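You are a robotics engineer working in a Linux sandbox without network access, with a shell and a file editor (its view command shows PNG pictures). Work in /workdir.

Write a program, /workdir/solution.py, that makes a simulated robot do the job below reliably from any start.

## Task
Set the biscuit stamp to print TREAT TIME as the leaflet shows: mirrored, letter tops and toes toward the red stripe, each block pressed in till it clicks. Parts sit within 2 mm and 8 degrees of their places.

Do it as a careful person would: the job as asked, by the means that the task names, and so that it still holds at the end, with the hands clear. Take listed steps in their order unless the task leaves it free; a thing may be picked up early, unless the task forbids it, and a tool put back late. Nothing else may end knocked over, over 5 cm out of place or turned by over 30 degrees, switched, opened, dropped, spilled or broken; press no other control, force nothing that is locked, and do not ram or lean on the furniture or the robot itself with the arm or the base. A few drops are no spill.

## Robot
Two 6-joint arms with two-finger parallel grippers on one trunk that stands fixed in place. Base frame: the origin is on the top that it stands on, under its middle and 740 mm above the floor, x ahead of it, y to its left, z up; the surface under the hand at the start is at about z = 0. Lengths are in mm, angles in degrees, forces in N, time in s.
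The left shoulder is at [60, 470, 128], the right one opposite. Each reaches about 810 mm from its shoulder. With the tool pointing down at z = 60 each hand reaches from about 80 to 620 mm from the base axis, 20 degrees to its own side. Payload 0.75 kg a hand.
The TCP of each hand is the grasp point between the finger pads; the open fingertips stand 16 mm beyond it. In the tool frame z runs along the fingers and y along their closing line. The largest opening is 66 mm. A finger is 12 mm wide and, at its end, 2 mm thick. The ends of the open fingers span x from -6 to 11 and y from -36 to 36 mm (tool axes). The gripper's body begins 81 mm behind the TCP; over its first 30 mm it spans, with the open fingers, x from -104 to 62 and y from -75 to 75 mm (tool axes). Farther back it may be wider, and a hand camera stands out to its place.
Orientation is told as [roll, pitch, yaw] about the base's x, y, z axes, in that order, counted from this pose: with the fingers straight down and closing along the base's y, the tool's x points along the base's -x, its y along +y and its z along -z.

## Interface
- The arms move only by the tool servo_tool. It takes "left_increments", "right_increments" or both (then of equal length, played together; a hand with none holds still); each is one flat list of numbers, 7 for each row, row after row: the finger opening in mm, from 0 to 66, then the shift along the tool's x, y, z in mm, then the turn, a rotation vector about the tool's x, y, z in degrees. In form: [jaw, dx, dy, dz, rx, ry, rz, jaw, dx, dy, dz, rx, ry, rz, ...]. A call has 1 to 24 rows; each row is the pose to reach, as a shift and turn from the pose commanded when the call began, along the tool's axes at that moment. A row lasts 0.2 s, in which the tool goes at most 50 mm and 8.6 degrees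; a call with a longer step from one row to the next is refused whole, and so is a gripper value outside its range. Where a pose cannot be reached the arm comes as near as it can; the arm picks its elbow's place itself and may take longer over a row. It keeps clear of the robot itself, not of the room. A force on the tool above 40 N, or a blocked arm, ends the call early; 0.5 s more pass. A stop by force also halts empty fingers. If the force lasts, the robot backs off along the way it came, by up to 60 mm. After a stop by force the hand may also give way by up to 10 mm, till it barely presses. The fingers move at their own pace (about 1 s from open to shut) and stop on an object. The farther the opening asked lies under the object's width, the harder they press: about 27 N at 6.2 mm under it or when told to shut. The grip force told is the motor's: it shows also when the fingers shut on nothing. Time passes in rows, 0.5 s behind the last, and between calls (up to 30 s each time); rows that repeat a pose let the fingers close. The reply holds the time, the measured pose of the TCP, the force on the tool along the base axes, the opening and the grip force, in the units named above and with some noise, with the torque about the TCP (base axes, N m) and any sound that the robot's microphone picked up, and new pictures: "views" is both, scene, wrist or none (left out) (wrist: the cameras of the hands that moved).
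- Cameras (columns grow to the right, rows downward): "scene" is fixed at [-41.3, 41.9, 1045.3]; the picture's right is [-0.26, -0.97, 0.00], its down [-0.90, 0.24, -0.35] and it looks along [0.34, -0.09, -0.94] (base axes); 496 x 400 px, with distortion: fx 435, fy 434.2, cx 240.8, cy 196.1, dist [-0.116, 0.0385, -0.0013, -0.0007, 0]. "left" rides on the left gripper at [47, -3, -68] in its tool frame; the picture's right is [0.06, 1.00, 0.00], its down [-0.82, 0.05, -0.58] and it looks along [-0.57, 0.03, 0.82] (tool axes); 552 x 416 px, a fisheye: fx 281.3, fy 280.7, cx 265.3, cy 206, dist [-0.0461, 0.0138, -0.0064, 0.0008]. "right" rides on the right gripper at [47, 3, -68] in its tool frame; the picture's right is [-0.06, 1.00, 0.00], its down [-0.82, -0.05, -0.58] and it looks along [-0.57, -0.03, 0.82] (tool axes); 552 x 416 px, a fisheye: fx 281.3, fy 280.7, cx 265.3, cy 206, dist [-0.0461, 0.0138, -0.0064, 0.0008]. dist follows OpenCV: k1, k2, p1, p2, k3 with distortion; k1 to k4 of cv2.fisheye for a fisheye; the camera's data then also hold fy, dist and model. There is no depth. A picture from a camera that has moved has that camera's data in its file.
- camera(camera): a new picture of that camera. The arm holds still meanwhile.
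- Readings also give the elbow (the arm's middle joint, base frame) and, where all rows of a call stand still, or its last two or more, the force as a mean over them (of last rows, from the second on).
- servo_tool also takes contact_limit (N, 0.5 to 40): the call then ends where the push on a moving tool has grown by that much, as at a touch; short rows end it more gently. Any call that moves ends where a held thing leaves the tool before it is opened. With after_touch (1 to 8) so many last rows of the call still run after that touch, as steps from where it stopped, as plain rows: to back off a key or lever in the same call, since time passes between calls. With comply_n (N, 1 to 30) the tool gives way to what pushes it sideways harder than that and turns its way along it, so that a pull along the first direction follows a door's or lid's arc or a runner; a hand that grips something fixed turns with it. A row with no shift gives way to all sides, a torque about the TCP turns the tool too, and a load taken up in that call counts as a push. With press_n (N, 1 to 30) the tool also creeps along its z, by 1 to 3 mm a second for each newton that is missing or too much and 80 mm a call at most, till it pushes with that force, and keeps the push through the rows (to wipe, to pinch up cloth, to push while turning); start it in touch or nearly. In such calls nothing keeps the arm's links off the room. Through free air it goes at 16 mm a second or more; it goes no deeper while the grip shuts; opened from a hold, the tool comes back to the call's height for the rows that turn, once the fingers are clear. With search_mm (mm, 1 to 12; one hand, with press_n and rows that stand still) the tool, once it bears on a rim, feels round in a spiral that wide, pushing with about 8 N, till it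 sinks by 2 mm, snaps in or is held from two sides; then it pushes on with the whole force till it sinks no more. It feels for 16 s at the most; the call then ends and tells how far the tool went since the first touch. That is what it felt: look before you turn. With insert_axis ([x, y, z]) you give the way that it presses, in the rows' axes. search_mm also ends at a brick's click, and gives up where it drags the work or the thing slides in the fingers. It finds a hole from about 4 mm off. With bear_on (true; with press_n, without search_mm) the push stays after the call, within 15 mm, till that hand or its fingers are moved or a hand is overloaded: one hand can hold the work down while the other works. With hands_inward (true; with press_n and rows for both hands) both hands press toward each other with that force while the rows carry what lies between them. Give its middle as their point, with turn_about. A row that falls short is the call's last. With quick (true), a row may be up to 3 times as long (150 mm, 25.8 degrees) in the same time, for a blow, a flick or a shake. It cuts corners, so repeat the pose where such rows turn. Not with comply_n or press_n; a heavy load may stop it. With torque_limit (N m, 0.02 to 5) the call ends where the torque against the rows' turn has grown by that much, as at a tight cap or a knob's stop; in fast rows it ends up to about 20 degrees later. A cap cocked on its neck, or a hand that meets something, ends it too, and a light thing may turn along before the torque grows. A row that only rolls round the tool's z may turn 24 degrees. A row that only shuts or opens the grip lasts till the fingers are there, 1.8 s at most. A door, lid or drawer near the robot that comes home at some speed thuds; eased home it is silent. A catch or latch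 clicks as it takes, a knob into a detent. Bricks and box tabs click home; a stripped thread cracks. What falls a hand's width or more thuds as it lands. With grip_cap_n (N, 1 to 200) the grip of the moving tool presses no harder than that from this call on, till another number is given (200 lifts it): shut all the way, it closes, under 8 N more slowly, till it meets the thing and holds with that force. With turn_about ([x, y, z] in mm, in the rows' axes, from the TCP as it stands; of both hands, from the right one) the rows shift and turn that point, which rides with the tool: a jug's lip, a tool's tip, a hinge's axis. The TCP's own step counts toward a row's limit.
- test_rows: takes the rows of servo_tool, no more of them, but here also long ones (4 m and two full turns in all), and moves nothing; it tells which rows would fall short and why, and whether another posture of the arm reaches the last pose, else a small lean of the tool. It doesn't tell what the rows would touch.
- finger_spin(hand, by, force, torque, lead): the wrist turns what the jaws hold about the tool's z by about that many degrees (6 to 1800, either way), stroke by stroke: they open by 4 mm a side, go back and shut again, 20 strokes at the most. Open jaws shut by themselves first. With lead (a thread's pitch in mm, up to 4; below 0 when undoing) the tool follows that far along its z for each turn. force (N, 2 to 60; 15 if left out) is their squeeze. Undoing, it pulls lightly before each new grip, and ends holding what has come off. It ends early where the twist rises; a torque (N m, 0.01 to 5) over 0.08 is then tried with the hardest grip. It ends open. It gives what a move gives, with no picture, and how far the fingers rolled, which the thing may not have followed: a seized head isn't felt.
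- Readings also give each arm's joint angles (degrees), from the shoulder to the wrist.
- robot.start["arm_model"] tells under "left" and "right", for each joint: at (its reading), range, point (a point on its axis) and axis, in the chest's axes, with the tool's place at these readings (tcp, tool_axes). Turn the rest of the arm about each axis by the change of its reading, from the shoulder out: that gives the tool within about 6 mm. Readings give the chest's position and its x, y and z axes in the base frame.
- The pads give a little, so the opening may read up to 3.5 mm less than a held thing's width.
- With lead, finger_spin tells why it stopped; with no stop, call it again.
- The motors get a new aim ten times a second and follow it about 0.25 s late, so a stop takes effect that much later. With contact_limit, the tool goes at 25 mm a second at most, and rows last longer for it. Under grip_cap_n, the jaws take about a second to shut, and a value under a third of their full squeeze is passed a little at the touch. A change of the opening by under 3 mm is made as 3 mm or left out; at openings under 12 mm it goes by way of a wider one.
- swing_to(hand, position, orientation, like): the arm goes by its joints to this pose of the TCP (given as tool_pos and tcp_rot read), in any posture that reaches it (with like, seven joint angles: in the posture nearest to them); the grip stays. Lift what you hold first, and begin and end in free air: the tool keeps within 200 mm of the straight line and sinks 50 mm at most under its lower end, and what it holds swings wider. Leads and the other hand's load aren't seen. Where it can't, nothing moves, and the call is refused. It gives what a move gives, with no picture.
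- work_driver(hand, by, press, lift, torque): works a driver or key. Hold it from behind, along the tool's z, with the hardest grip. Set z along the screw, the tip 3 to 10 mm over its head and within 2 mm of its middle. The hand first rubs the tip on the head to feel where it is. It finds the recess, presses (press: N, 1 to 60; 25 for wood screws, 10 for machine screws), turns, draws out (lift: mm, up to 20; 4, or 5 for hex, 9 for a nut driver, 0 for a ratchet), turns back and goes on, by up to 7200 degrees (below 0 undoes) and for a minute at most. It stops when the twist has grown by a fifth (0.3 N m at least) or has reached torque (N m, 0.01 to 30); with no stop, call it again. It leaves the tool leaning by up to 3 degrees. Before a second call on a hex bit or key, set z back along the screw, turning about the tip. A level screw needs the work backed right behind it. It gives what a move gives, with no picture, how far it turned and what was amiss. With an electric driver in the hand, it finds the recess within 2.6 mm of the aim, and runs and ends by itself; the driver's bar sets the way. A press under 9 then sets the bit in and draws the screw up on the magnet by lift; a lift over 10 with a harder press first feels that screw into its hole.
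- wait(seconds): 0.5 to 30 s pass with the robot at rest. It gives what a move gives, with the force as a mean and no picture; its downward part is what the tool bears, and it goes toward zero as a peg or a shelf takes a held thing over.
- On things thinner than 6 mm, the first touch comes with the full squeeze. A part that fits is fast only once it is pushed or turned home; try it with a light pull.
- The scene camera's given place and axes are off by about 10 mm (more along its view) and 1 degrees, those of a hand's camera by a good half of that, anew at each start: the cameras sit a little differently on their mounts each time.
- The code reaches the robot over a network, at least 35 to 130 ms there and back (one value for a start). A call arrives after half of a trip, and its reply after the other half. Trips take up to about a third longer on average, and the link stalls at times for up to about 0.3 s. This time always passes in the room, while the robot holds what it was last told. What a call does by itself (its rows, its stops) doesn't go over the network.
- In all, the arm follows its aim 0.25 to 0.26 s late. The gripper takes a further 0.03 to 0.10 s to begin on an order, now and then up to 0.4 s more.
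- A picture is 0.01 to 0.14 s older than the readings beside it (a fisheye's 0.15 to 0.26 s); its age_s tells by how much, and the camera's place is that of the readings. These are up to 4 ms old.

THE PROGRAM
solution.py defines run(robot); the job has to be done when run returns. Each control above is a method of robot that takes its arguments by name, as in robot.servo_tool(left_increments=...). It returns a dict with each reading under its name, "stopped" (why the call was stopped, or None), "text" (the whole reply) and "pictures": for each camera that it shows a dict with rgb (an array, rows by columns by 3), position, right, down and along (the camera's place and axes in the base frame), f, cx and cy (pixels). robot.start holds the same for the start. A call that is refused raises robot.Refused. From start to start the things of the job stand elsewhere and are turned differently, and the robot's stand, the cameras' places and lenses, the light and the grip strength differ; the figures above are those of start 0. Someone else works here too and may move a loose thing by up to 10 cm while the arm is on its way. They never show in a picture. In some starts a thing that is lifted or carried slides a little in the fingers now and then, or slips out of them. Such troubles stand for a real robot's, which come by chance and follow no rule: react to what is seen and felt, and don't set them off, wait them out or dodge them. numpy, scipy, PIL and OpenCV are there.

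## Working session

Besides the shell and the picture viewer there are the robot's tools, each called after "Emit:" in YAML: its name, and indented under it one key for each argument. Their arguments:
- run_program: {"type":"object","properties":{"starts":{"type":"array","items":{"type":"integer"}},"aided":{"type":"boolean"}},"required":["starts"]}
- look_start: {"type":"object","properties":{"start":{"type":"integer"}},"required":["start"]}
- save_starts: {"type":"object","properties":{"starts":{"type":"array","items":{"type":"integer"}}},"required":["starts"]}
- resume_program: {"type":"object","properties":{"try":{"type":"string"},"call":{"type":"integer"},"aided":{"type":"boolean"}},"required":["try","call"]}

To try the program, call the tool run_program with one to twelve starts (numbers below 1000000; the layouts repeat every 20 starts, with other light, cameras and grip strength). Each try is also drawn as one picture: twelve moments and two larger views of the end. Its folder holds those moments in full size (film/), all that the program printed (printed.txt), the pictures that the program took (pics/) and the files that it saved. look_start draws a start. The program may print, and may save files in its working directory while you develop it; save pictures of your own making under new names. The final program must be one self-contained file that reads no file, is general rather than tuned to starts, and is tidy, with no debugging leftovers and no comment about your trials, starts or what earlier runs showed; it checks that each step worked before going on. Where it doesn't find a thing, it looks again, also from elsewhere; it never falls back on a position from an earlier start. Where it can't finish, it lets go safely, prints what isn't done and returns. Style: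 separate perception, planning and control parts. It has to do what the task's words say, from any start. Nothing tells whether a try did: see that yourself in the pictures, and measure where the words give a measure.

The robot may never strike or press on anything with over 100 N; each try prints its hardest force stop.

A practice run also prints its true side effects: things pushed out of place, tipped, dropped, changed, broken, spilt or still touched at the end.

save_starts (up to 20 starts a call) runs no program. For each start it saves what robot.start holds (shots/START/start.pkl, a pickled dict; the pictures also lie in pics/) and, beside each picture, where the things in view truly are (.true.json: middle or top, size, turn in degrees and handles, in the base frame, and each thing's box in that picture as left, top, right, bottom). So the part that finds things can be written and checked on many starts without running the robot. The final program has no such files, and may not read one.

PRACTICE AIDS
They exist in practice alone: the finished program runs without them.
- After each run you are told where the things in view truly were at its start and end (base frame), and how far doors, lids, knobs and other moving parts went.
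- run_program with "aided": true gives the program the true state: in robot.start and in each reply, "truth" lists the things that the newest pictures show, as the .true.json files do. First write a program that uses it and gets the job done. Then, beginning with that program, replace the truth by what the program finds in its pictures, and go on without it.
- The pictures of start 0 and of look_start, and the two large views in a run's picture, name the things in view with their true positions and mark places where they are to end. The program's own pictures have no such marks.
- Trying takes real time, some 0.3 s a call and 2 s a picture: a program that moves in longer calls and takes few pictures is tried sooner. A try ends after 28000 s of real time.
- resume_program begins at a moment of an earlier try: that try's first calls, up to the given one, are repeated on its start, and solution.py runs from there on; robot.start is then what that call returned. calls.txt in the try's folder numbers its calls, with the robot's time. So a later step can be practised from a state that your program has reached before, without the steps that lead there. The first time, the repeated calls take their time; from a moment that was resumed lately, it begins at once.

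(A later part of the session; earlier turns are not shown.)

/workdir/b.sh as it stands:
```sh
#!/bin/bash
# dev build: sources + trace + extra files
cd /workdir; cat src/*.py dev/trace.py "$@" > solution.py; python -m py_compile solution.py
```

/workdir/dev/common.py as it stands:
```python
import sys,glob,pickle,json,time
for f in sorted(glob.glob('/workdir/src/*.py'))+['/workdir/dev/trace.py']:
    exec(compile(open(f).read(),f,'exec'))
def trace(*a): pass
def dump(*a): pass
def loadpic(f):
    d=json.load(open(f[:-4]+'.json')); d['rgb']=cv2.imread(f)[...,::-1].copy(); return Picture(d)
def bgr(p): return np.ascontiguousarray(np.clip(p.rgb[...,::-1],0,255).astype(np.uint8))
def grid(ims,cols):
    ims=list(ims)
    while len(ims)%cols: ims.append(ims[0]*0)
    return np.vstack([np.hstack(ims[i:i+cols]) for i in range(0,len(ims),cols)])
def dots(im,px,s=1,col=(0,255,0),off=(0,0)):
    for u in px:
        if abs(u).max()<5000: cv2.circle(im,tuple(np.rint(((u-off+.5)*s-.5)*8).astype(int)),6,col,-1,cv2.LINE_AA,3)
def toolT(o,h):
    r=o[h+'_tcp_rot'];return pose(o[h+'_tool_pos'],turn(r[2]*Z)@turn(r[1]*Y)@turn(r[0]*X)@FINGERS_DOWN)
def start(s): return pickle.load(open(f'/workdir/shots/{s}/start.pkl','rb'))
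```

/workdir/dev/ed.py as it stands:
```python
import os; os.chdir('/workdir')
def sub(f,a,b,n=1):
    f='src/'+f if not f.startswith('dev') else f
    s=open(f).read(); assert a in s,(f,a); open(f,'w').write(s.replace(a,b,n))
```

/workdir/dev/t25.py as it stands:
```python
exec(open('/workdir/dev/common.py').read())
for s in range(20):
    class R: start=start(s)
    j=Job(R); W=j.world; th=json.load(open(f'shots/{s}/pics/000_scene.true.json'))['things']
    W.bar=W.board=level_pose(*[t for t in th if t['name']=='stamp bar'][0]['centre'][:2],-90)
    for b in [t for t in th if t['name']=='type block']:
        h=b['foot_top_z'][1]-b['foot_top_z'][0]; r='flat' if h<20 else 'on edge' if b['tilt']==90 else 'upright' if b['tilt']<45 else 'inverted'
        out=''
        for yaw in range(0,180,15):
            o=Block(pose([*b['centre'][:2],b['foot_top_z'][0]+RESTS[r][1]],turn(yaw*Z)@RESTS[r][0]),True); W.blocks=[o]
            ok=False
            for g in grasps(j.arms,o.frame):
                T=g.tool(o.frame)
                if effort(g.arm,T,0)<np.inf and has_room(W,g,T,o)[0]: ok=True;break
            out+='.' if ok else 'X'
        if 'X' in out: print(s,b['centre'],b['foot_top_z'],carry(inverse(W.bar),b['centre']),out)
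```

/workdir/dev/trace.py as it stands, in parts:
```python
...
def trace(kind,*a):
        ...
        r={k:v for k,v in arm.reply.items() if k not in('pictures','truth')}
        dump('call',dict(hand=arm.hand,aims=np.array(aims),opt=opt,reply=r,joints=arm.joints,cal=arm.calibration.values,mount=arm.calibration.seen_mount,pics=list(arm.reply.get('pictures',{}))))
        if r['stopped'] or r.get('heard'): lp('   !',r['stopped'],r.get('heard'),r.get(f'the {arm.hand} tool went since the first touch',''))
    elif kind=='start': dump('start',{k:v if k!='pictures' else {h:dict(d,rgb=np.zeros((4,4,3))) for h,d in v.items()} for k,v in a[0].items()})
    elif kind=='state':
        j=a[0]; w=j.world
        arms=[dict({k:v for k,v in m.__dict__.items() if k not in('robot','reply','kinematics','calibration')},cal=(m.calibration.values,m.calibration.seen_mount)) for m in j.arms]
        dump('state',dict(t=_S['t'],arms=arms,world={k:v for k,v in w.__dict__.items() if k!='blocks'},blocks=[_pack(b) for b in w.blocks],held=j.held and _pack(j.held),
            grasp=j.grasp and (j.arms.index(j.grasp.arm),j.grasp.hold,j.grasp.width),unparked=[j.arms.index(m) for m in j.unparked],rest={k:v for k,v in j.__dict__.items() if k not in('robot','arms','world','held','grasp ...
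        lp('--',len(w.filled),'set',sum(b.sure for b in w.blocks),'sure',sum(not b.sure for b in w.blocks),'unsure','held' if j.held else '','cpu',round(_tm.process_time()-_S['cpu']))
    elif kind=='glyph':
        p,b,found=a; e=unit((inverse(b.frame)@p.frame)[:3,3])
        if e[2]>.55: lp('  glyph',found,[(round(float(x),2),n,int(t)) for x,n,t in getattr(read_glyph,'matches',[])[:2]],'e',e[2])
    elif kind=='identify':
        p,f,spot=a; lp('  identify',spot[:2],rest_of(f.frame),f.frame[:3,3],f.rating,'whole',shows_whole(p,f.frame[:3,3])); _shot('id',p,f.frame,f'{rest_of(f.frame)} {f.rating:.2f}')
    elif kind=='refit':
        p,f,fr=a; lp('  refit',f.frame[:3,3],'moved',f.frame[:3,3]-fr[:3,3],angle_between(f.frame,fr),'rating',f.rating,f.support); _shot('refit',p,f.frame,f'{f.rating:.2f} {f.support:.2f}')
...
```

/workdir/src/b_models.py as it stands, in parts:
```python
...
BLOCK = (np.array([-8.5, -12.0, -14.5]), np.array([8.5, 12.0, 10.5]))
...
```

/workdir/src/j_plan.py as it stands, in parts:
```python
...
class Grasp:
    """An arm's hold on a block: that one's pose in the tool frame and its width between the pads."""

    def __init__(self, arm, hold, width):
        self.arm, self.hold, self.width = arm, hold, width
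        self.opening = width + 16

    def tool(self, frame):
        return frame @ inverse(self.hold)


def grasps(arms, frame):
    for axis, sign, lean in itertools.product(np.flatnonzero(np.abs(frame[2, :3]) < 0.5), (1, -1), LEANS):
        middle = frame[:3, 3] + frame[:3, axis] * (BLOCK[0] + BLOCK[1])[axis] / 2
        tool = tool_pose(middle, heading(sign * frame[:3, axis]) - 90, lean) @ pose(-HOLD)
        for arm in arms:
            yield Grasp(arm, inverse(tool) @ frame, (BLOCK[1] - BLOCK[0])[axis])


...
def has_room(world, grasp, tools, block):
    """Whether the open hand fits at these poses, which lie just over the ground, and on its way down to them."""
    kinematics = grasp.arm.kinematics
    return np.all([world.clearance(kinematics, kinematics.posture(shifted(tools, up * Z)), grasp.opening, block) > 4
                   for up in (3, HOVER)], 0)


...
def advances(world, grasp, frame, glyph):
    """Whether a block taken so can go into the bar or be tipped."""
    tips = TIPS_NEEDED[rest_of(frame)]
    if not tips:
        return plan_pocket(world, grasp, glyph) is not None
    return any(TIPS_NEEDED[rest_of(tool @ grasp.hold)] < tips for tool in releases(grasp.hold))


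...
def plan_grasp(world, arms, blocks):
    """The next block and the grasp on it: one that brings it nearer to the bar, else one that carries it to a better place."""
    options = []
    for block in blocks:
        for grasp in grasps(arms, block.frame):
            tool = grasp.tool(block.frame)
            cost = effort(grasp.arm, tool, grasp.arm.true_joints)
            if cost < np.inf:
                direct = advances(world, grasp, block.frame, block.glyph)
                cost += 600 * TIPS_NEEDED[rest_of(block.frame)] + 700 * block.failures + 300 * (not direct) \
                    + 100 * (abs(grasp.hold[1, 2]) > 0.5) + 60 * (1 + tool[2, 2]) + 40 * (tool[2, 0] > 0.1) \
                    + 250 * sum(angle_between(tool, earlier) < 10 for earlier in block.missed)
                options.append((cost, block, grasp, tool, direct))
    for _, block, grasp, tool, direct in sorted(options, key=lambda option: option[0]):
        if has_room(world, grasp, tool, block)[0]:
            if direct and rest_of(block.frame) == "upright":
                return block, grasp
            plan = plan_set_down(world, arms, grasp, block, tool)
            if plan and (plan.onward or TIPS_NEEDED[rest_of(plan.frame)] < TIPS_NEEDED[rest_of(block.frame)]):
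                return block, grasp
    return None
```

```bash
cd /workdir; python - <<'E'
exec(open('/workdir/dev/ed.py').read())
sub('j_plan.py','''    """An arm's hold on a block: that one's pose in the tool frame and its width between the pads."""

    def __init__(self, arm, hold, width):
        self.arm, self.hold, self.width = arm, hold, width
        self.opening = width + 16
''','''    """An arm's hold on a block: that one's pose in the tool frame and its width between the pads."""

    def __init__(self, arm, hold, width, tight=False):
        self.arm, self.hold, self.width, self.tight = arm, hold, width, tight
        self.opening, self.margin = (width + 8, 2.0) if tight else (width + 16, 4.0)
''')
sub('j_plan.py','def grasps(arms, frame):\n','def grasps(arms, frame, tight=False):\n    """The ways to take a resting block; the tight ones open less and reach less deep."""\n')
sub('j_plan.py','(BLOCK[0] + BLOCK[1])[axis] / 2\n','(BLOCK[0] + BLOCK[1])[axis] / 2 + 3 * tight * Z\n')
sub('j_plan.py','(BLOCK[1] - BLOCK[0])[axis])\n','(BLOCK[1] - BLOCK[0])[axis], tight)\n')
sub('j_plan.py','grasp.opening, block) > 4\n                   for up','grasp.opening, block)\n                   > grasp.margin for up')
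sub('j_plan.py','''    for block in blocks:
        for grasp in grasps(arms, block.frame):
''','''    for block, tight in itertools.product(blocks, (False, True)):
        for grasp in grasps(arms, block.frame, tight):
''')
sub('j_plan.py','direct = advances(world','direct = not tight and advances(world')
sub('j_plan.py','+ 300 * (not direct) \\','+ 300 * (not direct) + 900 * tight \\')
sub('dev/t25.py','for g in grasps(j.arms,o.frame):','for g in [*grasps(j.arms,o.frame),*grasps(j.arms,o.frame,True)]:')
sub('dev/trace.py','j.grasp.hold,j.grasp.width)','j.grasp.hold,j.grasp.width,j.grasp.tight)')
E
python dev/t25.py; ./b.sh
```

```text
(no output)
```

Emit:
run_program:
  starts: [0,1,2]

```text
start 0: the program ran to its end; ended at 1375 s after 671 calls; force stops 0; side effects: none; picture: runs/011_start0/film.png
truly, at the start (base frame, mm): type block middle [446.0, -52.0, 21.0], turned -149.0 degrees; type block middle [403.0, 10.0, 21.0], turned 113.0 degrees; type block middle [394.0, -268.0, 21.0], turned 1.0 degrees; type block middle [367.0, 103.0, 21.0], turned 33.0 degrees; type block middle [180.0, 254.0, 21.0], turned 111.0 degrees; type block middle [200.0, -301.0, 21.0], turned -86.0 degrees; type block middle [201.0, -91.0, 21.0], turned -170.0 degrees; type block middle [150.0, -158.0, 12.0], turned -176.0 degrees; type block middle [330.0, -329.0, 21.0], turned -27.0 degrees; type block middle [418.0, 92.0, 21.0], turned 159.0 degrees; type block middle [434.0, -153.0, 21.0], turned 45.0 degrees; type block middle [344.0, -29.0, 21.0], turned 177.0 degrees; stamp bar middle [283.0, -20.0, 28.0], turned -90.0 degrees; stamp parts board middle [335.0, -20.0, 10.0], turned -90.0 degrees; stamp leaflet middle [625.0, -243.0, 133.0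], turned -88.0 degrees; carton leaflet middle [681.0, 310.0, 133.0], turned 90.0 degrees
truly, at the end (base frame, mm): type block middle [446.0, -52.0, 21.0], turned -149.0 degrees; type block middle [197.0, -19.0, 25.0], turned 140.0 degrees; type block middle [394.0, -268.0, 21.0], turned 1.0 degrees; type block middle [367.0, 103.0, 21.0], turned 33.0 degrees; type block middle [180.0, 254.0, 21.0], turned 111.0 degrees; type block middle [200.0, -301.0, 21.0], turned -86.0 degrees; type block middle [201.0, -91.0, 21.0], turned -170.0 degrees; type block middle [150.0, -158.0, 12.0], turned -176.0 degrees; type block middle [330.0, -329.0, 21.0], turned -27.0 degrees; type block middle [418.0, 92.0, 21.0], turned 159.0 degrees; type block middle [434.0, -153.0, 21.0], turned 45.0 degrees; type block middle [344.0, -29.0, 21.0], turned 177.0 degrees
Not done: no block has clicked into pocket 1 (paw), 2 (E), 3 (M), 4 (I), 5 (T), 6 (bone), 7 (T), 8 (A), 9 (E), 10 (R), 11 (T), 12 (paw).

start 1: the program ran to its end; ended at 318 s after 166 calls; force stops 0; side effects: none; picture: runs/011_start1/film.png
truly, at the start (base frame, mm): type block middle [289.0, -164.0, 21.0], turned -3.0 degrees; type block middle [403.0, 106.0, 21.0], turned -140.0 degrees; type block middle [255.0, -345.0, 21.0], turned 55.0 degrees; type block middle [403.0, -47.0, 21.0], turned 96.0 degrees; type block middle [143.0, 162.0, 21.0], turned 50.0 degrees; type block middle [204.0, -238.0, 21.0], turned 41.0 degrees; type block middle [154.0, -10.0, 21.0], turned 49.0 degrees; type block middle [142.0, -241.0, 21.0], turned -134.0 degrees; type block middle [295.0, -332.0, 21.0], turned -4.0 degrees; type block middle [288.0, -89.0, 21.0], turned 19.0 degrees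; type block middle [396.0, 11.0, 21.0], turned -25.0 degrees; type block middle [375.0, -92.0, 21.0], turned 153.0 degrees; stamp bar middle [233.0, -70.0, 28.0], turned -90.0 degrees; stamp parts board middle [285.0, -70.0, 10.0], turned -90.0 degrees; stamp leaflet middle [568.0, -187.0, 133.0], turned -90.0 degrees
truly, at the end (base frame, mm): type block middle [289.0, -164.0, 21.0], turned -3.0 degrees; type block middle [403.0, 106.0, 21.0], turned -140.0 degrees; type block middle [255.0, -345.0, 21.0], turned 55.0 degrees; type block middle [403.0, -47.0, 21.0], turned 96.0 degrees; type block middle [143.0, 162.0, 21.0], turned 50.0 degrees; type block middle [204.0, -238.0, 21.0], turned 41.0 degrees; type block middle [154.0, -10.0, 21.0], turned 49.0 degrees; type block middle [142.0, -241.0, 21.0], turned -134.0 degrees; type block middle [234.0, -114.0, 49.0], turned -90.0 degrees; type block middle [288.0, -89.0, 21.0], turned 19.0 degrees; type block middle [234.0, -42.0, 49.0], turned -91.0 degrees; type block middle [375.0, -92.0, 21.0], turned 153.0 degrees; stamp bar middle [234.0, -69.0, 28.0], turned -90.0 degrees
Trying again: the right arm didn't arrive.
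Giving up: row 1 steps farther than a row can; nothing moved.
Not done: no block has clicked into pocket 1 (paw), 2 (E), 3 (M), 4 (I), 6 (bone), 7 (T), 8 (A), 10 (R), 11 (T), 12 (paw).

start 2: the program ran to its end; ended at 488 s after 251 calls; force stops 1, the hardest at 41 N; side effects: none; picture: runs/011_start2/film.png
truly, at the start (base frame, mm): type block middle [401.0, -26.0, 21.0], turned 106.0 degrees; type block middle [259.0, 229.0, 21.0], turned -92.0 degrees; type block middle [230.0, -282.0, 21.0], turned -41.0 degrees; type block middle [338.0, 74.0, 21.0], turned -164.0 degrees; type block middle [164.0, 174.0, 21.0], turned 138.0 degrees; type block middle [84.0, -111.0, 9.0], turned -23.0 degrees; type block middle [140.0, -4.0, 21.0], turned -86.0 degrees; type block middle [182.0, -127.0, 21.0], turned 111.0 degrees; type block middle [358.0, -227.0, 21.0], turned 100.0 degrees; type block middle [298.0, 52.0, 21.0], turned 175.0 degrees; type block middle [321.0, -62.0, 21.0], turned 40.0 degrees; type block middle [399.0, 205.0, 21.0], turned 90.0 degrees; stamp bar middle [233.0, 30.0, 28.0], turned -90.0 degrees; stamp parts board middle [285.0, 30.0, 10.0], turned -90.0 degrees; stamp leaflet middle [611.0, -86.0, 133.0], turned -96.0 degrees; carton leaflet middle [631.0, 360.0, 133.0], turned 90.0 degrees
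truly, at the end (base frame, mm): type block middle [401.0, -26.0, 21.0], turned 106.0 degrees; type block middle [233.0, 110.0, 49.0], turned -90.0 degrees; type block middle [233.0, 92.0, 49.0], turned -90.0 degrees; type block middle [338.0, 74.0, 21.0], turned -164.0 degrees; type block middle [164.0, 174.0, 21.0], turned 138.0 degrees; type block middle [233.0, 38.0, 49.0], turned -90.0 degrees; type block middle [140.0, -4.0, 21.0], turned -86.0 degrees; type block middle [234.0, -10.0, 52.0], turned -75.0 degrees; type block middle [329.0, -148.0, 25.0], turned 100.0 degrees; type block middle [298.0, 52.0, 21.0], turned 175.0 degrees; type block middle [321.0, -62.0, 21.0], turned 40.0 degrees; type block middle [399.0, 205.0, 21.0], turned 90.0 degrees; carton leaflet middle [631.0, 360.0, 133.0], turned 90.0 degrees
Giving up: row 2 steps farther than a row can; nothing moved.
Not done: no block has clicked into pocket 1 (paw), 4 (I), 5 (T), 7 (T), 9 (E), 10 (R), 11 (T), 12 (paw).
```

```bash
cd /workdir; grep -v calview runs/011_start1/out.txt | cut -c1-200 | sed -n 1,175p
```

```text
40 cal left [-0.   -0.02  0.04 -2.77 -0.25 -0.43  0.14  0.06  0.12] [242.73 -65.07  43.  ] -89.07
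77 cal right [ 0.91  0.9  -1.11 -1.74  0.21 -0.59  0.32 -0.79 -0.09] [233.6 -68.7  43. ] -89.89
77 -- 0 set 0 sure 0 unsure  cpu 8
105 -- 0 set 0 sure 13 unsure  cpu 8
108   identify [142.44 162.33] flat [142.65 161.8   20.8 ] 0.89 whole True
108 -- 0 set 1 sure 12 unsure  cpu 9
111   identify [154.71 -11.76] flat [153.52  -9.95  20.94] 0.9 whole True
111   identify [62.21 10.74] on edge [41.35 -2.47 11.88] -0.13 whole False
111 -- 0 set 2 sure 11 unsure  cpu 10
121   identify [380.32 -88.61] flat [377.05 -92.12  20.6 ] 0.97 whole True
121   identify [290.32 -83.61] flat [287.08 -88.69  20.81] 0.94 whole True
121 -- 0 set 4 sure 9 unsure  cpu 10
124   identify [ 292.78 -161.76] flat [ 288.26 -162.9    21.14] 0.97 whole True
124 -- 0 set 5 sure 8 unsure  cpu 11
126   identify [ 140.47 -236.44] flat [ 144.75 -239.11   22.64] 0.34 whole True
126   identify [ 207.97 -231.44] flat [ 204.44 -238.03   22.03] 0.95 whole True
126 -- 0 set 6 sure 7 unsure  cpu 12
129   identify [ 141.17 -239.02] flat [ 144.52 -239.33   22.63] 0.94 whole True
129 -- 0 set 7 sure 6 unsure  cpu 12
133   identify [ 307.7  -375.78] flat [ 332.23 -372.77    8.48] -0.37 whole False
133   identify [ 265.2  -343.28] flat [ 257.54 -345.3    21.38] 0.89 whole True
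133   identify [ 305.2  -328.28] flat [ 295.62 -331.26   22.29] 0.69 whole True
133 -- 0 set 8 sure 5 unsure  cpu 13
137   identify [ 366.4  -372.14] inverted [ 376.29 -370.09   10.29] -0.05 whole False
137   identify [ 301.4  -329.64] flat [ 295.8  -330.66   22.01] 0.93 whole True
137 -- 0 set 9 sure 4 unsure  cpu 14
141   identify [403.14 -41.53] flat [402.98 -47.63  19.69] 0.92 whole True
141   identify [398.14  15.97] flat [394.2   12.36  19.84] 0.79 whole True
141 -- 0 set 11 sure 2 unsure  cpu 15
150   identify [404.32 102.33] flat [404.44 108.27  21.66] 0.96 whole True
150 -- 0 set 12 sure 1 unsure  cpu 15
150 PLAN left flat None [394.2   12.36  19.84] width 24.0 lean -40 yaw -25 fail 0
154   refit [394.66  12.87  20.94] moved [0.45 0.51 1.1 ] 0.66 rating 0.89 0.86
154   glyph None [(0.71, 'T', 0), (0.65, 'I', 0)] e 0.83
154   identify [443.33  14.82] flat [468.85  12.65  19.4 ] 0.04 whole False
154   identify [430.83  42.32] on edge [472.22  39.7   11.91] -0.33 whole False
158   at [ 0.96 -0.24 -0.5 ] 0.31 F [ 1.8 -1.7  2.5] op 40.0 0.1
159   at [ 0.41  0.02 -1.38] 0.53 F [-2.6  5.   0.1] op 22.8 33.0
161 -- 0 set 11 sure 0 unsure held cpu 17
162   held [ 1.61  0.49 12.42] moved [-1.2   0.49  0.69] [ 0.01  0.21 -0.22] rating 1.39 0.7
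162   glyph ('T', False) [(0.79, 'T', 0), (0.64, 'I', 0)] e 0.95
162  SETDOWN upright [358.44  11.54  26.5 ] lean 40 yaw 60 onward True cost 66.71
169   held [ 2.4   0.34 11.85] moved [ 0.78 -0.15 -0.58] [ 0.04 -1.52  0.05] rating 1.96 0.99
169   glyph ('T', False) [(0.93, 'T', 0), (0.76, 'I', 0)] e 0.94
169   identify [364.71  32.47] flat [361.12  22.97  20.5 ] -1.0 whole False
169   identify [284.71  64.97] on edge [285.2   73.01  24.  ] -1.0 whole False
169   identify [424.71  77.47] on edge [434.95  85.44  24.  ] -0.58 whole False
172   at [-0.06 -0.95 -0.02] 0.12 F [ 1.6 -0.8  2.5] op 22.8 32.9
175 -- 0 set 12 sure 0 unsure  cpu 19
175 PLAN left upright T [358.38  10.59  26.5 ] width 24.0 lean 0 yaw 60 fail 0
179   refit [359.49  12.3   26.93] moved [1.12 1.71 0.43] 0.94 rating 0.98 1.0
179   glyph ('T', False) [(0.94, 'T', 0), (0.79, 'I', 0)] e 0.9
184   at [-0.47 -1.45  0.03] 0.24 F [ 4.5 -5.   1.8] op 39.8 0.1
185   at [-0.21 -1.06 -0.06] 0.3 F [ 5.  -6.7  5.6] op 22.8 32.9
186 -- 0 set 11 sure 0 unsure held cpu 20
187   held [ 2.37  0.36 12.92] moved [-0.08  0.36 -0.03] [0.08 0.78 0.17] rating 1.96 0.99
187   glyph ('T', False) [(0.91, 'T', 0), (0.77, 'I', 0)] e 0.85
194   held [ 2.16  0.55 13.39] moved [-0.21  0.2   0.46] [-0.07  0.11  0.19] rating 1.43 0.77
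194   glyph ('T', False) [(0.9, 'T', 0), (0.75, 'I', 0)] e 0.85
194   bar [ 0.16  0.2  -0.18  0.55 -0.04 -0.07] 1.0 297
197   at [-1.23  2.87 -3.24] 0.5 F [-1.9  6.  -0.5] op 22.8 33.0
201   at [-0.27  0.04 -0.69] 0.37 F [ 1.5 -3.9 -1.1] op 22.8 33.0
203   at [-0.14  0.47 -0.78] 0.42 F [-1.5  2.9  0.6] op 22.8 33.0
204   at [ 0.03  0.2  -1.8 ] 0.07 F [  4.7 -10.1   3.8] op 22.8 33.3
222   at [1.71 1.   1.25] 3.1 F [ -5.6 -18.4   9.9] op 22.8 32.8
224    ! None snap 
224   at [ 1.37  0.68 -0.4 ] 4.76 F [-10.   -2.7  34. ] op 23.0 33.4
227   bar [-0.9   3.97  2.07 -5.45 -0.03 -0.01] 0.94 309
227 SEAT 4 T ('T', False) [(0.92, 'T', 0), (0.81, 'I', 0)] clicked True
227 -- 1 set 11 sure 0 unsure  cpu 21
227 PLAN right flat None [ 295.8  -330.66   22.01] width 24.0 lean -40 yaw -4 fail 0
239   refit [ 296.01 -330.16   21.89] moved [ 0.21  0.5  -0.12] 0.65 rating 0.79 0.89
239   glyph None [(0.52, 'R', 0), (0.52, 'E', 1)] e 0.79
243   at [-0.6  -0.05 -0.35] 0.54 F [ 0.7  2.6 -2.4] op 40.0 0.1
244   at [-0.08 -1.29 -0.13] 0.54 F [-2.5 -1.4 -0.1] op 22.8 33.1
246 -- 1 set 10 sure 0 unsure held cpu 22
246   held [-0.29  0.37 11.96] moved [-3.62  0.37 -0.95] [ 0.37  1.01 -0.45] rating 1.13 0.57
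246   glyph None [(0.44, 'bone', 0), (0.34, 'I', 0)] e 0.94
246  SETDOWN upright [ 283.94 -248.6    26.5 ] lean 40 yaw 0 onward True cost 70.41
253   held [ 2.83  0.16 14.06] moved [ 3.11 -0.21  2.1 ] [-0.08 -2.44  0.31] rating 1.57 0.81
253   glyph ('E', False) [(0.85, 'E', 0), (0.43, 'R', 0)] e 0.91
253   identify [ 270.96 -190.92] on edge [ 272.27 -187.3    24.03] -0.3 whole False
253 -- 1 set 10 sure 0 unsure held cpu 24
254   held [ 2.88  0.18 13.9 ] moved [ 0.06  0.01 -0.16] [-0.07  0.12  0.14] rating 1.61 0.82
254   glyph ('E', False) [(0.85, 'E', 0), (0.43, 'R', 0)] e 0.91
254  SETDOWN upright [ 283.94 -248.6    26.5 ] lean 40 yaw 0 onward True cost 54.85
256   held [ 2.9   0.18 13.83] moved [ 0.01  0.01 -0.07] [-0.05 -0.17  0.02] rating 1.54 0.82
256   glyph ('E', False) [(0.85, 'E', 0), (0.42, 'R', 0)] e 0.91
256   identify [ 271.86 -190.67] flat [ 271.67 -196.79   20.46] -0.3 whole False
259   at [0.64 0.22 0.39] 0.34 F [ 0.1 -0.7  2.4] op 22.8 33.4
262 -- 1 set 11 sure 0 unsure  cpu 24
262 PLAN right flat None [ 144.52 -239.33   22.63] width 24.0 lean -40 yaw -134 fail 0
272   refit [ 145.12 -239.1    20.88] moved [ 0.6   0.23 -1.76] 0.51 rating 0.85 1.0
272   glyph ('A', False) [(0.95, 'A', 0), (0.47, 'bone', 0)] e 0.79
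272 -- 1 set 11 sure 0 unsure  cpu 25
272 PLAN right upright E [ 284.58 -248.38   26.5 ] width 24.0 lean 0 yaw -180 fail 1
277   refit [ 288.04 -248.52   27.69] moved [ 3.45 -0.15  1.19] 0.5 rating 0.98 1.0
277   glyph ('E', False) [(0.81, 'E', 0), (0.48, 'R', 0)] e 0.94
279   at [-0.8   0.12  0.96] 0.4 F [1.5 0.2 2.7] op 39.8 0.0
280   at [-1.2   0.01  0.8 ] 0.42 F [ 0.9 -0.3 -0.6] op 22.8 32.8
282 -- 1 set 10 sure 0 unsure held cpu 26
283   held [ 3.93  0.17 14.34] moved [-0.79  0.17  0.54] [ 0.27 -0.01  0.16] rating 1.79 0.9
283   glyph ('E', False) [(0.84, 'E', 0), (0.38, 'R', 0)] e 0.9
287   held [ 3.65  0.02 14.62] moved [-0.29 -0.16  0.27] [0.11 0.85 0.13] rating 1.21 0.63
287   glyph ('E', False) [(0.83, 'E', 0), (0.37, 'R', 0)] e 0.89
287   bar [-0.6   1.22 -0.18 -0.8  -0.07 -0.07] 0.99 243
290   at [ 0.16  0.03 -0.05] 0.32 F [ 0.5  1.  -4.2] op 22.8 32.7
291   at [ 0.21  0.05 -0.16] 0.25 F [-0.2  1.5  2.6] op 22.8 33.3
293   at [ 0.35 -0.33  0.05] 0.3 F [ 0.7  0.3 -2.4] op 22.8 33.6
294   at [-0.44 -0.03 -0.19] 0.19 F [0.1 2.  2.5] op 22.8 32.9
296    ! stopped in row 2 (right hand): it sank and bears again, or is held from two sides; the commanded pose is now the measured one snap [0.2, 0.0, -1.0]
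296   at [-0.25  0.26  0.  ] 0.41 F [0.9 1.  3.6] op 22.8 33.4
300   bar [-0.77  1.04 -0.14 -0.48 -0.03 -0.05] 0.93 264
300 SEAT 8 E ('E', False) [(0.81, 'E', 0), (0.37, 'R', 0)] clicked True
300 -- 2 set 10 sure 0 unsure  cpu 27
300 PLAN right flat None [ 257.54 -345.3    21.38] width 24.0 lean 32 yaw -125 fail 0
310 TROUBLE the right arm didn't arrive
311 -- 2 set 10 sure 0 unsure  cpu 28
311 PLAN right flat None [ 288.26 -162.9    21.14] width 24.0 lean 0 yaw -3 fail 0
```

```bash
cd /workdir; grep -v "calview\|identify" runs/011_start2/out.txt | cut -c1-170 | awk '$1>140' | grep -v "^[0-9]* --" | head -170
```

```text
148 PLAN left flat None [256.02 232.39  20.34] width 24.0 lean -40 yaw -91 fail 0
152   refit [256.56 232.38  20.98] moved [ 0.54 -0.01  0.64] 0.77 rating 0.98 0.98
152   glyph ('E', False) [(0.89, 'E', 0), (0.55, 'R', 0)] e 0.8
154   at [ 0.05 -0.34  0.12] 0.44 F [0.7 0.4 2. ] op 40.0 0.1
156   at [-1.18 -0.47  0.16] 0.61 F [-0.9 -0.6 -0.1] op 22.8 33.3
158   held [ 3.05  0.49 13.16] moved [-0.99  0.49  0.38] [-0.02 -1.04 -0.38] rating 1.81 0.97
158   glyph ('E', False) [(0.88, 'E', 0), (0.5, 'R', 0)] e 0.93
158  SETDOWN upright [234.5  212.02  26.5 ] lean 40 yaw -120 onward True cost 70.88
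163   held [ 3.26  0.4  12.99] moved [ 0.21 -0.09 -0.17] [ 0.18 -0.36  0.11] rating 1.94 0.96
163   glyph ('E', False) [(0.77, 'E', 0), (0.35, 'R', 0)] e 0.92
167   at [-0.12  0.05  0.4 ] 0.1 F [ 0.7 -1.3  2.6] op 22.8 33.1
169 PLAN left upright E [234.38 212.07  26.5 ] width 24.0 lean 0 yaw -120 fail 0
173   refit [233.15 210.22  27.2 ] moved [-1.23 -1.85  0.7 ] 0.42 rating 0.98 0.97
173   glyph ('E', False) [(0.86, 'E', 0), (0.51, 'R', 0)] e 0.91
176   at [ 0.65  0.09 -0.01] 0.37 F [ 1.3 -1.   2.7] op 39.8 0.0
177   at [ 0.62  0.52 -0.09] 0.32 F [-0.7  0.1  0.6] op 22.8 33.2
180   held [ 2.54  0.4  13.91] moved [-0.13  0.4   0.99] [ 0.29 -0.36  0.03] rating 1.5 0.72
180   glyph ('E', False) [(0.77, 'E', 0), (0.33, 'R', 0)] e 0.86
183   held [ 2.35  0.62 14.52] moved [-0.19  0.22  0.61] [ 0.32 -0.19 -0.18] rating 1.41 0.71
183   glyph ('E', False) [(0.83, 'E', 0), (0.38, 'R', 0)] e 0.86
183   bar [-0.09  0.37  0.31  0.48 -0.13 -0.01] 0.99 330
184   at [-0.06 -0.02  0.36] 0.18 F [-0.1 -0.9  3.4] op 22.8 32.8
188   at [-0.2   0.49 -0.23] 0.41 F [-1.2  4.2 -1. ] op 22.8 32.4
189   at [ 0.36 -0.07 -0.74] 0.33 F [ 1.3 -0.9  2.6] op 22.8 33.0
190   at [ 0.11 -0.28  1.49] 0.14 F [-0.5  1.2  6.3] op 22.8 32.6
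208   at [ 0.67 -0.78 -0.19] 0.72 F [-5.7  8.9 13.7] op 22.8 33.1
209    ! stopped in row 5 (left hand): the force on the tool passed its limit at 41 N (the readings are from after the stop); the commanded pose is now the measured one s
209   at [ 0.83 -0.97 -1.54] 0.58 F [-0.2  1.6 -0.1] op 22.8 32.8
213   bar [-0.03  0.65  0.42 -0.33  0.03 -0.05] 0.96 375
213 SEAT 1 E ('E', False) [(0.8, 'E', 0), (0.44, 'R', 0)] clicked True
213 PLAN right flat None [ 357.93 -225.71   20.73] width 24.0 lean -40 yaw -259 fail 0
222   refit [ 358.64 -225.61   20.94] moved [0.7  0.1  0.21] 0.22 rating 0.92 0.87
222   glyph None [(0.59, 'bone', 0), (0.57, 'R', 0)] e 0.82
225   at [ 0.32 -0.04  0.18] 0.19 F [1.7 0.  1.7] op 40.0 0.0
226   at [ 0.31 -0.42 -0.05] 0.33 F [-2.4  0.1 -0.2] op 22.8 33.2
229   held [ 2.15 -0.44 14.35] moved [-0.88 -0.44  1.07] [-0.18  0.48  0.09] rating 1.16 0.64
229   glyph ('E', False) [(0.81, 'E', 0), (0.34, 'R', 0)] e 0.93
229  SETDOWN upright [ 342.15 -167.24   26.5 ] lean 40 yaw -260 onward True cost 73.24
234   held [ 4.73 -0.38 16.24] moved [2.57 0.06 1.89] [-0.25  0.56 -0.07] rating 1.93 0.97
234   glyph ('E', False) [(0.84, 'E', 0), (0.44, 'R', 0)] e 0.92
236   held [ 4.78 -0.33 16.13] moved [ 0.05  0.04 -0.11] [-0.17  0.14 -0.13] rating 1.9 0.93
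236   glyph ('E', False) [(0.84, 'E', 0), (0.45, 'R', 0)] e 0.92
236  SETDOWN upright [ 327.01 -147.34   26.5 ] lean 40 yaw -260 onward True cost 52.38
238   held [ 4.79 -0.36 16.11] moved [ 0.   -0.03 -0.02] [-0.22 -0.03 -0.06] rating 1.87 0.91
238   glyph ('E', False) [(0.83, 'E', 0), (0.45, 'R', 0)] e 0.92
241   at [2.08 0.02 0.84] 0.36 F [0.2 1.2 2.8] op 22.8 33.1
244 PLAN right flat bone [  85.5  -112.05   10.2 ] width 24.0 lean -40 yaw -228 fail 0
251   refit [  84.84 -111.41    9.89] moved [-0.66  0.64 -0.32] 0.37 rating 0.65 0.6
254 PLAN right flat None [  84.28 -111.07    9.26] width 24.0 lean -40 yaw -228 fail 0
259   refit [  84.69 -110.95    9.69] moved [0.4  0.11 0.43] 0.75 rating 0.74 0.79
259   glyph ('bone', False) [(0.74, 'bone', 0), (0.52, 'A', 0)] e 0.79
263   at [-0.27 -0.24 -0.81] 0.18 F [-0.5  0.1  2. ] op 39.8 0.2
264   at [-0.5  -0.13 -0.57] 0.17 F [-0.3  0.2  0.4] op 22.8 32.4
266   held [ 1.07 -0.58 14.52] moved [-2.24 -0.58  2.11] [-0.14  0.23 -0.09] rating 1.15 0.64
266   glyph ('bone', False) [(0.75, 'bone', 0), (0.48, 'T', 1)] e 0.93
266  SETDOWN upright [ 147.29 -188.59   26.5 ] lean 40 yaw -260 onward True cost 81.0
273   held [ 2.3  -0.35 13.35] moved [ 1.23  0.23 -1.17] [-0.06 -2.08 -0.07] rating 1.91 0.95
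273   glyph ('bone', False) [(0.92, 'bone', 0), (0.52, 'T', 1)] e 0.92
277   at [-0.11 -0.51 -0.16] 0.04 F [0.3 1.7 1.4] op 22.8 33.2
280 PLAN right upright bone [ 147.18 -189.1    26.5 ] width 24.0 lean 0 yaw -260 fail 0
283   refit [ 146.41 -187.03   27.81] moved [-0.77  2.07  1.31] 0.95 rating 0.98 0.99
283   glyph ('bone', False) [(0.96, 'bone', 0), (0.51, 'I', 0)] e 0.92
286   at [0.53 0.43 0.49] 0.28 F [0.5 1.1 2.6] op 39.8 0.1
287   at [ 0.8   0.1  -0.46] 0.13 F [0.3 0.7 0. ] op 22.8 32.9
289   held [ 3.45 -0.19 13.34] moved [-0.   -0.19  0.8 ] [-0.07  0.83 -0.48] rating 1.69 0.86
289   glyph ('bone', False) [(0.88, 'bone', 0), (0.55, 'T', 1)] e 0.86
293   held [ 3.37 -0.21 13.39] moved [-0.08 -0.03  0.05] [ 0.1   0.49 -0.11] rating 1.38 0.76
293   glyph ('bone', False) [(0.93, 'bone', 0), (0.55, 'T', 0)] e 0.86
293   bar [ 0.35  0.37 -0.29  0.83 -0.01 -0.09] 1.0 128
296   at [-0.29 -0.24  1.13] 0.32 F [ 4.4 12.1  0.1] op 22.8 33.1
299   at [1.34 0.16 1.42] 0.21 F [1.7 5.7 1.1] op 22.8 33.6
302   at [-0.39 -0.09 -0.84] 0.21 F [2.2 4.7 0.1] op 22.8 32.8
303   at [ 0.06 -0.23 -0.16] 0.21 F [0.3 1.6 2.7] op 22.8 33.1
306    ! stopped in row 2 (right hand): it sank and bears again, or is held from two sides; the commanded pose is now the measured one snap [-0.3, 0.2, -1.0]
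306   at [-0.06 -0.12  0.79] 0.7 F [2.  5.7 3.5] op 22.8 33.0
310   bar [ 0.24  0.5  -0.36  0.89  0.05 -0.01] 0.98 179
310 SEAT 5 bone ('bone', False) [(0.96, 'bone', 0), (0.51, 'T', 1)] clicked True
310 PLAN right flat None [ 182.42 -127.24   21.22] width 24.0 lean -48 yaw -249 fail 0
316   refit [ 182.61 -126.7    21.57] moved [0.19 0.54 0.35] 1.0 rating 0.9 0.97
316   glyph ('A', False) [(0.71, 'A', 0), (0.46, 'bone', 0)] e 0.88
318   at [ 0.07 -0.03 -0.06] 0.13 F [1.3 0.5 2.3] op 39.8 0.1
320   at [0.45 0.52 0.36] 0.36 F [ 1.4  2.5 -0.5] op 23.0 33.0
322   held [ 2.76 -0.61 14.63] moved [-1.27 -0.61  1.66] [-0.23 -0.25  0.3 ] rating 0.92 0.51
322   glyph ('A', False) [(0.76, 'A', 0), (0.46, 'bone', 0)] e 0.97
322  SETDOWN upright [ 192.01 -148.28   26.5 ] lean 40 yaw -220 onward True cost 56.56
329   held [ 3.18 -0.57 14.6 ] moved [-0.85 -0.57  1.62] [-0.16 -3.26  0.2 ] rating 1.69 0.79
329   glyph ('A', False) [(0.87, 'A', 0), (0.29, 'paw', 1)] e 0.95
333   at [ 0.66 -0.05  1.22] 0.34 F [-0.6  0.7  4.2] op 22.8 33.7
336 PLAN right upright A [ 192.67 -148.34   26.5 ] width 24.0 lean 0 yaw -220 fail 0
339   refit [ 192.84 -148.37   27.65] moved [ 0.17 -0.04  1.15] 0.75 rating 0.98 0.84
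339   glyph ('A', False) [(0.9, 'A', 0), (0.44, 'paw', 1)] e 0.92
342   at [0.1  0.58 0.62] 0.16 F [0.6 0.7 2.6] op 39.8 0.0
343   at [0.09 0.12 0.58] 0.17 F [-0.2 -0.7 -0.8] op 22.8 33.7
345   held [ 3.21 -0.27 14.22] moved [-0.31 -0.27  0.64] [ 0.1   0.82 -0.25] rating 1.66 0.8
345   glyph ('A', False) [(0.74, 'A', 0), (0.56, 'T', 1)] e 0.87
354   held [ 3.12 -0.24 14.88] moved [-0.09  0.03  0.66] [-0.11 -0.54  0.1 ] rating 1.32 0.78
354   glyph ('A', False) [(0.72, 'A', 0), (0.54, 'T', 1)] e 0.87
354   bar [ 0.2   0.04  0.04 -0.13  0.08 -0.05] 0.98 150
358   at [ 0.86 -0.35  0.45] 0.31 F [-2.  -3.6 -1.9] op 22.8 33.2
361   at [ 0.25 -0.33  0.11] 0.1 F [ 0.2  0.  -1.1] op 22.8 33.3
364   at [ 0.4  -0.    0.09] 0.19 F [ 0.9  1.3 -0.2] op 22.8 32.7
366   at [-0.59 -0.15  0.4 ] 0.26 F [0.8 1.1 2.7] op 22.8 32.4
383   at [-2.08 -0.06  0.85] 2.84 F [11.1  3.7 10.2] op 22.8 32.9
385    ! None snap 
385   at [-1.83  0.16 -0.61] 3.09 F [ 5.7 -9.5 30.9] op 23.0 33.5
389   bar [ 0.01 -4.28  2.53  7.51 -0.07 -0.04] 0.93 172
389 SEAT 7 A ('A', False) [(0.92, 'A', 0), (0.45, 'bone', 0)] clicked True
389 PLAN right flat None [ 228.58 -280.17   21.44] width 24.0 lean -40 yaw -14 fail 0
393    ! None pop 
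395   refit [ 228.13 -279.32   21.25] moved [-0.44  0.84 -0.19] 1.2 rating 0.6 0.65
399 PLAN right flat None [ 228.53 -279.62   21.31] width 24.0 lean -40 yaw -15 fail 0
404   refit [ 228.03 -279.06   21.32] moved [-0.5   0.56  0.01] 1.26 rating 0.76 0.79
404   glyph ('M', False) [(0.89, 'M', 0), (0.76, 'M', 1)] e 0.81
406   at [-0.08  0.08  0.13] 0.28 F [-0.3 -0.3  3.5] op 39.9 0.0
408   at [-0.35 -0.21 -0.25] 0.18 F [ 1.1 -1.9  0.5] op 23.0 33.0
410   held [ 2.58 -0.16 14.12] moved [-0.51 -0.16  1.12] [-0.09  0.13  0.34] rating 1.44 0.77
410   glyph ('M', False) [(0.9, 'M', 0), (0.65, 'M', 1)] e 0.93
410  SETDOWN upright [146.45 -68.6   26.5 ] lean 40 yaw 0 onward True cost 91.37
416   held [ 4.26 -0.24 15.74] moved [ 1.67 -0.08  1.62] [ 0.01  0.74 -0.2 ] rating 1.58 0.81
416   glyph ('M', False) [(0.9, 'M', 0), (0.66, 'M', 1)] e 0.93
419   at [-0.51  0.67  0.4 ] 0.44 F [0.3 0.3 3.6] op 22.8 32.7
422 PLAN left upright M [145.95 -67.92  26.5 ] width 24.0 lean 0 yaw -180 fail 0
433   refit [145.81 -67.78  27.09] moved [-0.13  0.14  0.59] 0.91 rating 0.8 0.82
433   glyph ('M', False) [(0.88, 'M', 0), (0.73, 'M', 1)] e 0.92
439   at [ 0.13  0.95 -0.42] 0.09 F [-0.8  6.9 -1. ] op 39.8 0.1
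440   at [ 0.44  0.76 -0.27] 0.12 F [-0.1 -1.6  1.2] op 22.8 33.1
442   held [ 2.84  0.31 13.7 ] moved [-0.21  0.31  0.97] [ 0.1  -0.45  0.16] rating 1.8 0.91
442   glyph ('M', False) [(0.92, 'M', 0), (0.74, 'M', 1)] e 0.86
454   held [ 2.89  0.32 13.81] moved [0.06 0.   0.11] [-0.22 -0.37  0.17] rating 1.49 0.84
454   glyph ('M', False) [(0.93, 'M', 0), (0.74, 'M', 1)] e 0.87
454   bar [ 1.46 -0.41 -0.55  0.34  0.11  0.44] 0.98 107
454   at [0.29 0.26 0.15] 0.19 F [-0.3  1.1  2.6] op 22.8 32.8
456   at [0.46 0.33 0.33] 0.08 F [ 0.8 -1.1  2.6] op 22.8 32.4
459   at [ 0.49 -0.9   1.42] 0.42 F [ 1.  -1.5  2.1] op 22.8 33.0
460   at [ 0.42 -0.04 -0.21] 0.34 F [ 0.5 -0.1  2.1] op 22.8 33.1
477   at [ 0.6  -0.54  0.87] 0.27 F [-5.7  9.7 11.9] op 22.8 33.0
480    ! None snap 
480   at [ 1.01 -0.93 -1.17] 0.63 F [-7.3 14.  29.4] op 22.8 33.1
483   bar [ 1.66  0.35 -0.44  0.04  0.25  0.03] 0.92 100
483 SEAT 2 M ('M', False) [(0.93, 'M', 0), (0.74, 'M', 1)] clicked True
483 PLAN left flat None [396.03 205.99  20.32] width 24.0 lean -40 yaw -269 fail 0
```

```bash
cd /workdir; grep -v "calview\|identify" runs/011_start0/out.txt | cut -c1-170 | awk '$1>140' | sed -n 1,60p; tail -8 runs/011_start0/out.txt | cut -c1-170
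```

```text
141 -- 0 set 12 sure 1 unsure  cpu 18
141 PLAN right flat None [405.36  14.59  21.81] width 24.0 lean -40 yaw -247 fail 0
146   refit [405.72  12.67  21.37] moved [ 0.36 -1.93 -0.44] 0.79 rating 0.92 0.92
146   glyph None [(0.7, 'bone', 0), (0.51, 'M', 1)] e 0.8
151   at [-2.44 -1.49 -1.25] 0.49 F [0.5 1.8 1.1] op 40.1 0.0
152   at [-3.04 -2.03 -1.5 ] 0.78 F [-4.9 -4.5 -0.4] op 22.8 27.0
154 -- 0 set 11 sure 0 unsure held cpu 19
154   held [ 0.49 -0.19 14.  ] moved [-1.48 -0.19  1.76] [-0.26  3.36 -0.06] rating 1.3 0.74
154   glyph None [(0.68, 'E', 0), (0.43, 'bone', 0)] e 0.94
154  SETDOWN upright [199.7  -17.99  26.5 ] lean 40 yaw -220 onward True cost 64.6
162   held [ 0.55 -0.16 16.98] moved [0.07 0.03 2.98] [-0.35 -1.8  -0.39] rating 1.71 0.85
162   glyph ('E', False) [(0.72, 'E', 0), (0.25, 'R', 0)] e 0.92
162 -- 0 set 11 sure 0 unsure held cpu 21
164   held [ 0.55 -0.17 17.02] moved [-0.   -0.01  0.04] [-0.25 -0.11 -0.21] rating 1.71 0.86
164   glyph ('E', False) [(0.72, 'E', 0), (0.24, 'R', 0)] e 0.92
164  SETDOWN upright [199.7  -17.99  26.5 ] lean 40 yaw -220 onward True cost 38.49
166   held [ 0.54 -0.18 17.03] moved [-0.   -0.01  0.01] [-0.04  0.01  0.02] rating 1.71 0.86
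166   glyph ('E', False) [(0.72, 'E', 0), (0.24, 'R', 0)] e 0.92
170   at [0.32 0.32 0.59] 0.2 F [0.3 2.3 6.1] op 22.8 27.5
173 -- 0 set 12 sure 0 unsure  cpu 23
173 PLAN left flat None [177.2  254.15  20.99] width 24.0 lean -40 yaw 62 fail 0
185   refit [176.73 253.55  21.36] moved [-0.46 -0.61  0.37] 1.14 rating 0.27 0.75
185 -- 0 set 11 sure 1 unsure  cpu 25
189 -- 0 set 12 sure 0 unsure  cpu 26
189 PLAN left flat None [176.65 254.23  20.62] width 24.0 lean -40 yaw 62 fail 0
193   refit [176.56 253.52  21.12] moved [-0.09 -0.7   0.49] 0.67 rating 0.46 0.81
193 -- 0 set 11 sure 1 unsure  cpu 29
198 -- 0 set 12 sure 0 unsure  cpu 29
198 PLAN left flat None [176.85 253.65  21.26] width 24.0 lean -40 yaw 63 fail 0
202   refit [176.24 253.16  21.4 ] moved [-0.61 -0.49  0.13] 0.41 rating 0.46 0.91
202 -- 0 set 11 sure 1 unsure  cpu 32
206 -- 0 set 12 sure 0 unsure  cpu 33
206 PLAN left flat None [176.79 254.03  21.22] width 24.0 lean -40 yaw 63 fail 0
210   refit [176.68 253.71  20.98] moved [-0.11 -0.32 -0.24] 0.52 rating 0.4 0.78
210 -- 0 set 11 sure 1 unsure  cpu 36
215 -- 0 set 12 sure 0 unsure  cpu 36
215 PLAN left flat None [176.84 253.73  21.18] width 24.0 lean -40 yaw 63 fail 0
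219   refit [176.62 253.53  21.19] moved [-0.23 -0.2   0.02] 1.04 rating 0.46 0.81
219 -- 0 set 11 sure 1 unsure  cpu 39
224 -- 0 set 12 sure 0 unsure  cpu 40
224 PLAN left flat None [176.96 253.71  21.17] width 24.0 lean -40 yaw 63 fail 0
228   refit [176.6  253.75  20.98] moved [-0.36  0.05 -0.19] 0.44 rating 0.37 0.78
228 -- 0 set 11 sure 1 unsure  cpu 42
232 -- 0 set 12 sure 0 unsure  cpu 43
232 PLAN left flat None [176.87 254.04  21.07] width 24.0 lean -40 yaw 63 fail 0
236   refit [176.62 253.16  21.26] moved [-0.24 -0.88  0.19] 1.08 rating 0.49 0.86
236 -- 0 set 11 sure 1 unsure  cpu 46
241 -- 0 set 12 sure 0 unsure  cpu 46
241 PLAN left flat None [176.95 253.53  21.2 ] width 24.0 lean -40 yaw 63 fail 0
245   refit [176.41 253.5   21.22] moved [-0.54 -0.03  0.02] 0.58 rating 0.45 0.81
245 -- 0 set 11 sure 1 unsure  cpu 49
250 -- 0 set 12 sure 0 unsure  cpu 50
250 PLAN left flat None [176.68 253.91  20.74] width 24.0 lean -40 yaw 63 fail 0
254   refit [176.4  253.26  21.3 ] moved [-0.28 -0.65  0.57] 0.37 rating 0.23 0.75
254 -- 0 set 11 sure 1 unsure  cpu 52
258 -- 0 set 12 sure 0 unsure  cpu 52
258 PLAN left flat None [176.9  254.2   20.77] width 24.0 lean -40 yaw 63 fail 0
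262   refit [176.53 253.67  21.16] moved [-0.37 -0.53  0.39] 0.3 rating 0.37 0.72
262 -- 0 set 11 sure 1 unsure  cpu 55
267 -- 0 set 12 sure 0 unsure  cpu 56
1362 -- 0 set 12 sure 0 unsure  cpu 445
1362 PLAN left flat None [176.67 254.18  20.58] width 24.0 lean -40 yaw 63 fail 0
1366   refit [176.67 253.57  21.28] moved [ 0.   -0.61  0.69] 0.63 rating 0.28 0.77
1366   identify [152.   263.91] inverted [155.22 266.05  10.52] -0.15 whole True
1366   identify [184.5  266.41] flat [176.69 253.6   21.25] 0.27 whole True
1366   identify [157.   288.91] on edge [157.63 298.21  23.71] -0.34 whole False
1366 -- 0 set 11 sure 1 unsure  cpu 447
1370   identify [177.29 261.58] flat [176.62 253.66  21.63] 0.94 whole True
```

```bash
cd /workdir; cat > dbg.py <<'E'
import sys,cv2,glob,numpy as np
# usage: dbg.py out cols files...
fs=sys.argv[3:];cols=int(sys.argv[2]);ims=[cv2.imread(f) for f in fs]
while len(ims)%cols: ims.append(ims[0]*0)
im=np.vstack([np.hstack(ims[i:i+cols]) for i in range(0,len(ims),cols)])
cv2.imwrite(sys.argv[1],im)
E
python dbg.py v/a.png 7 $(ls runs/011_start0/dbg/*{refit,held}.jpg | sort | head -7) $(ls runs/011_start2/dbg/*{refit,held,seat}.jpg | sort | sed -n 1,35p)
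```

```text
(no output)
```

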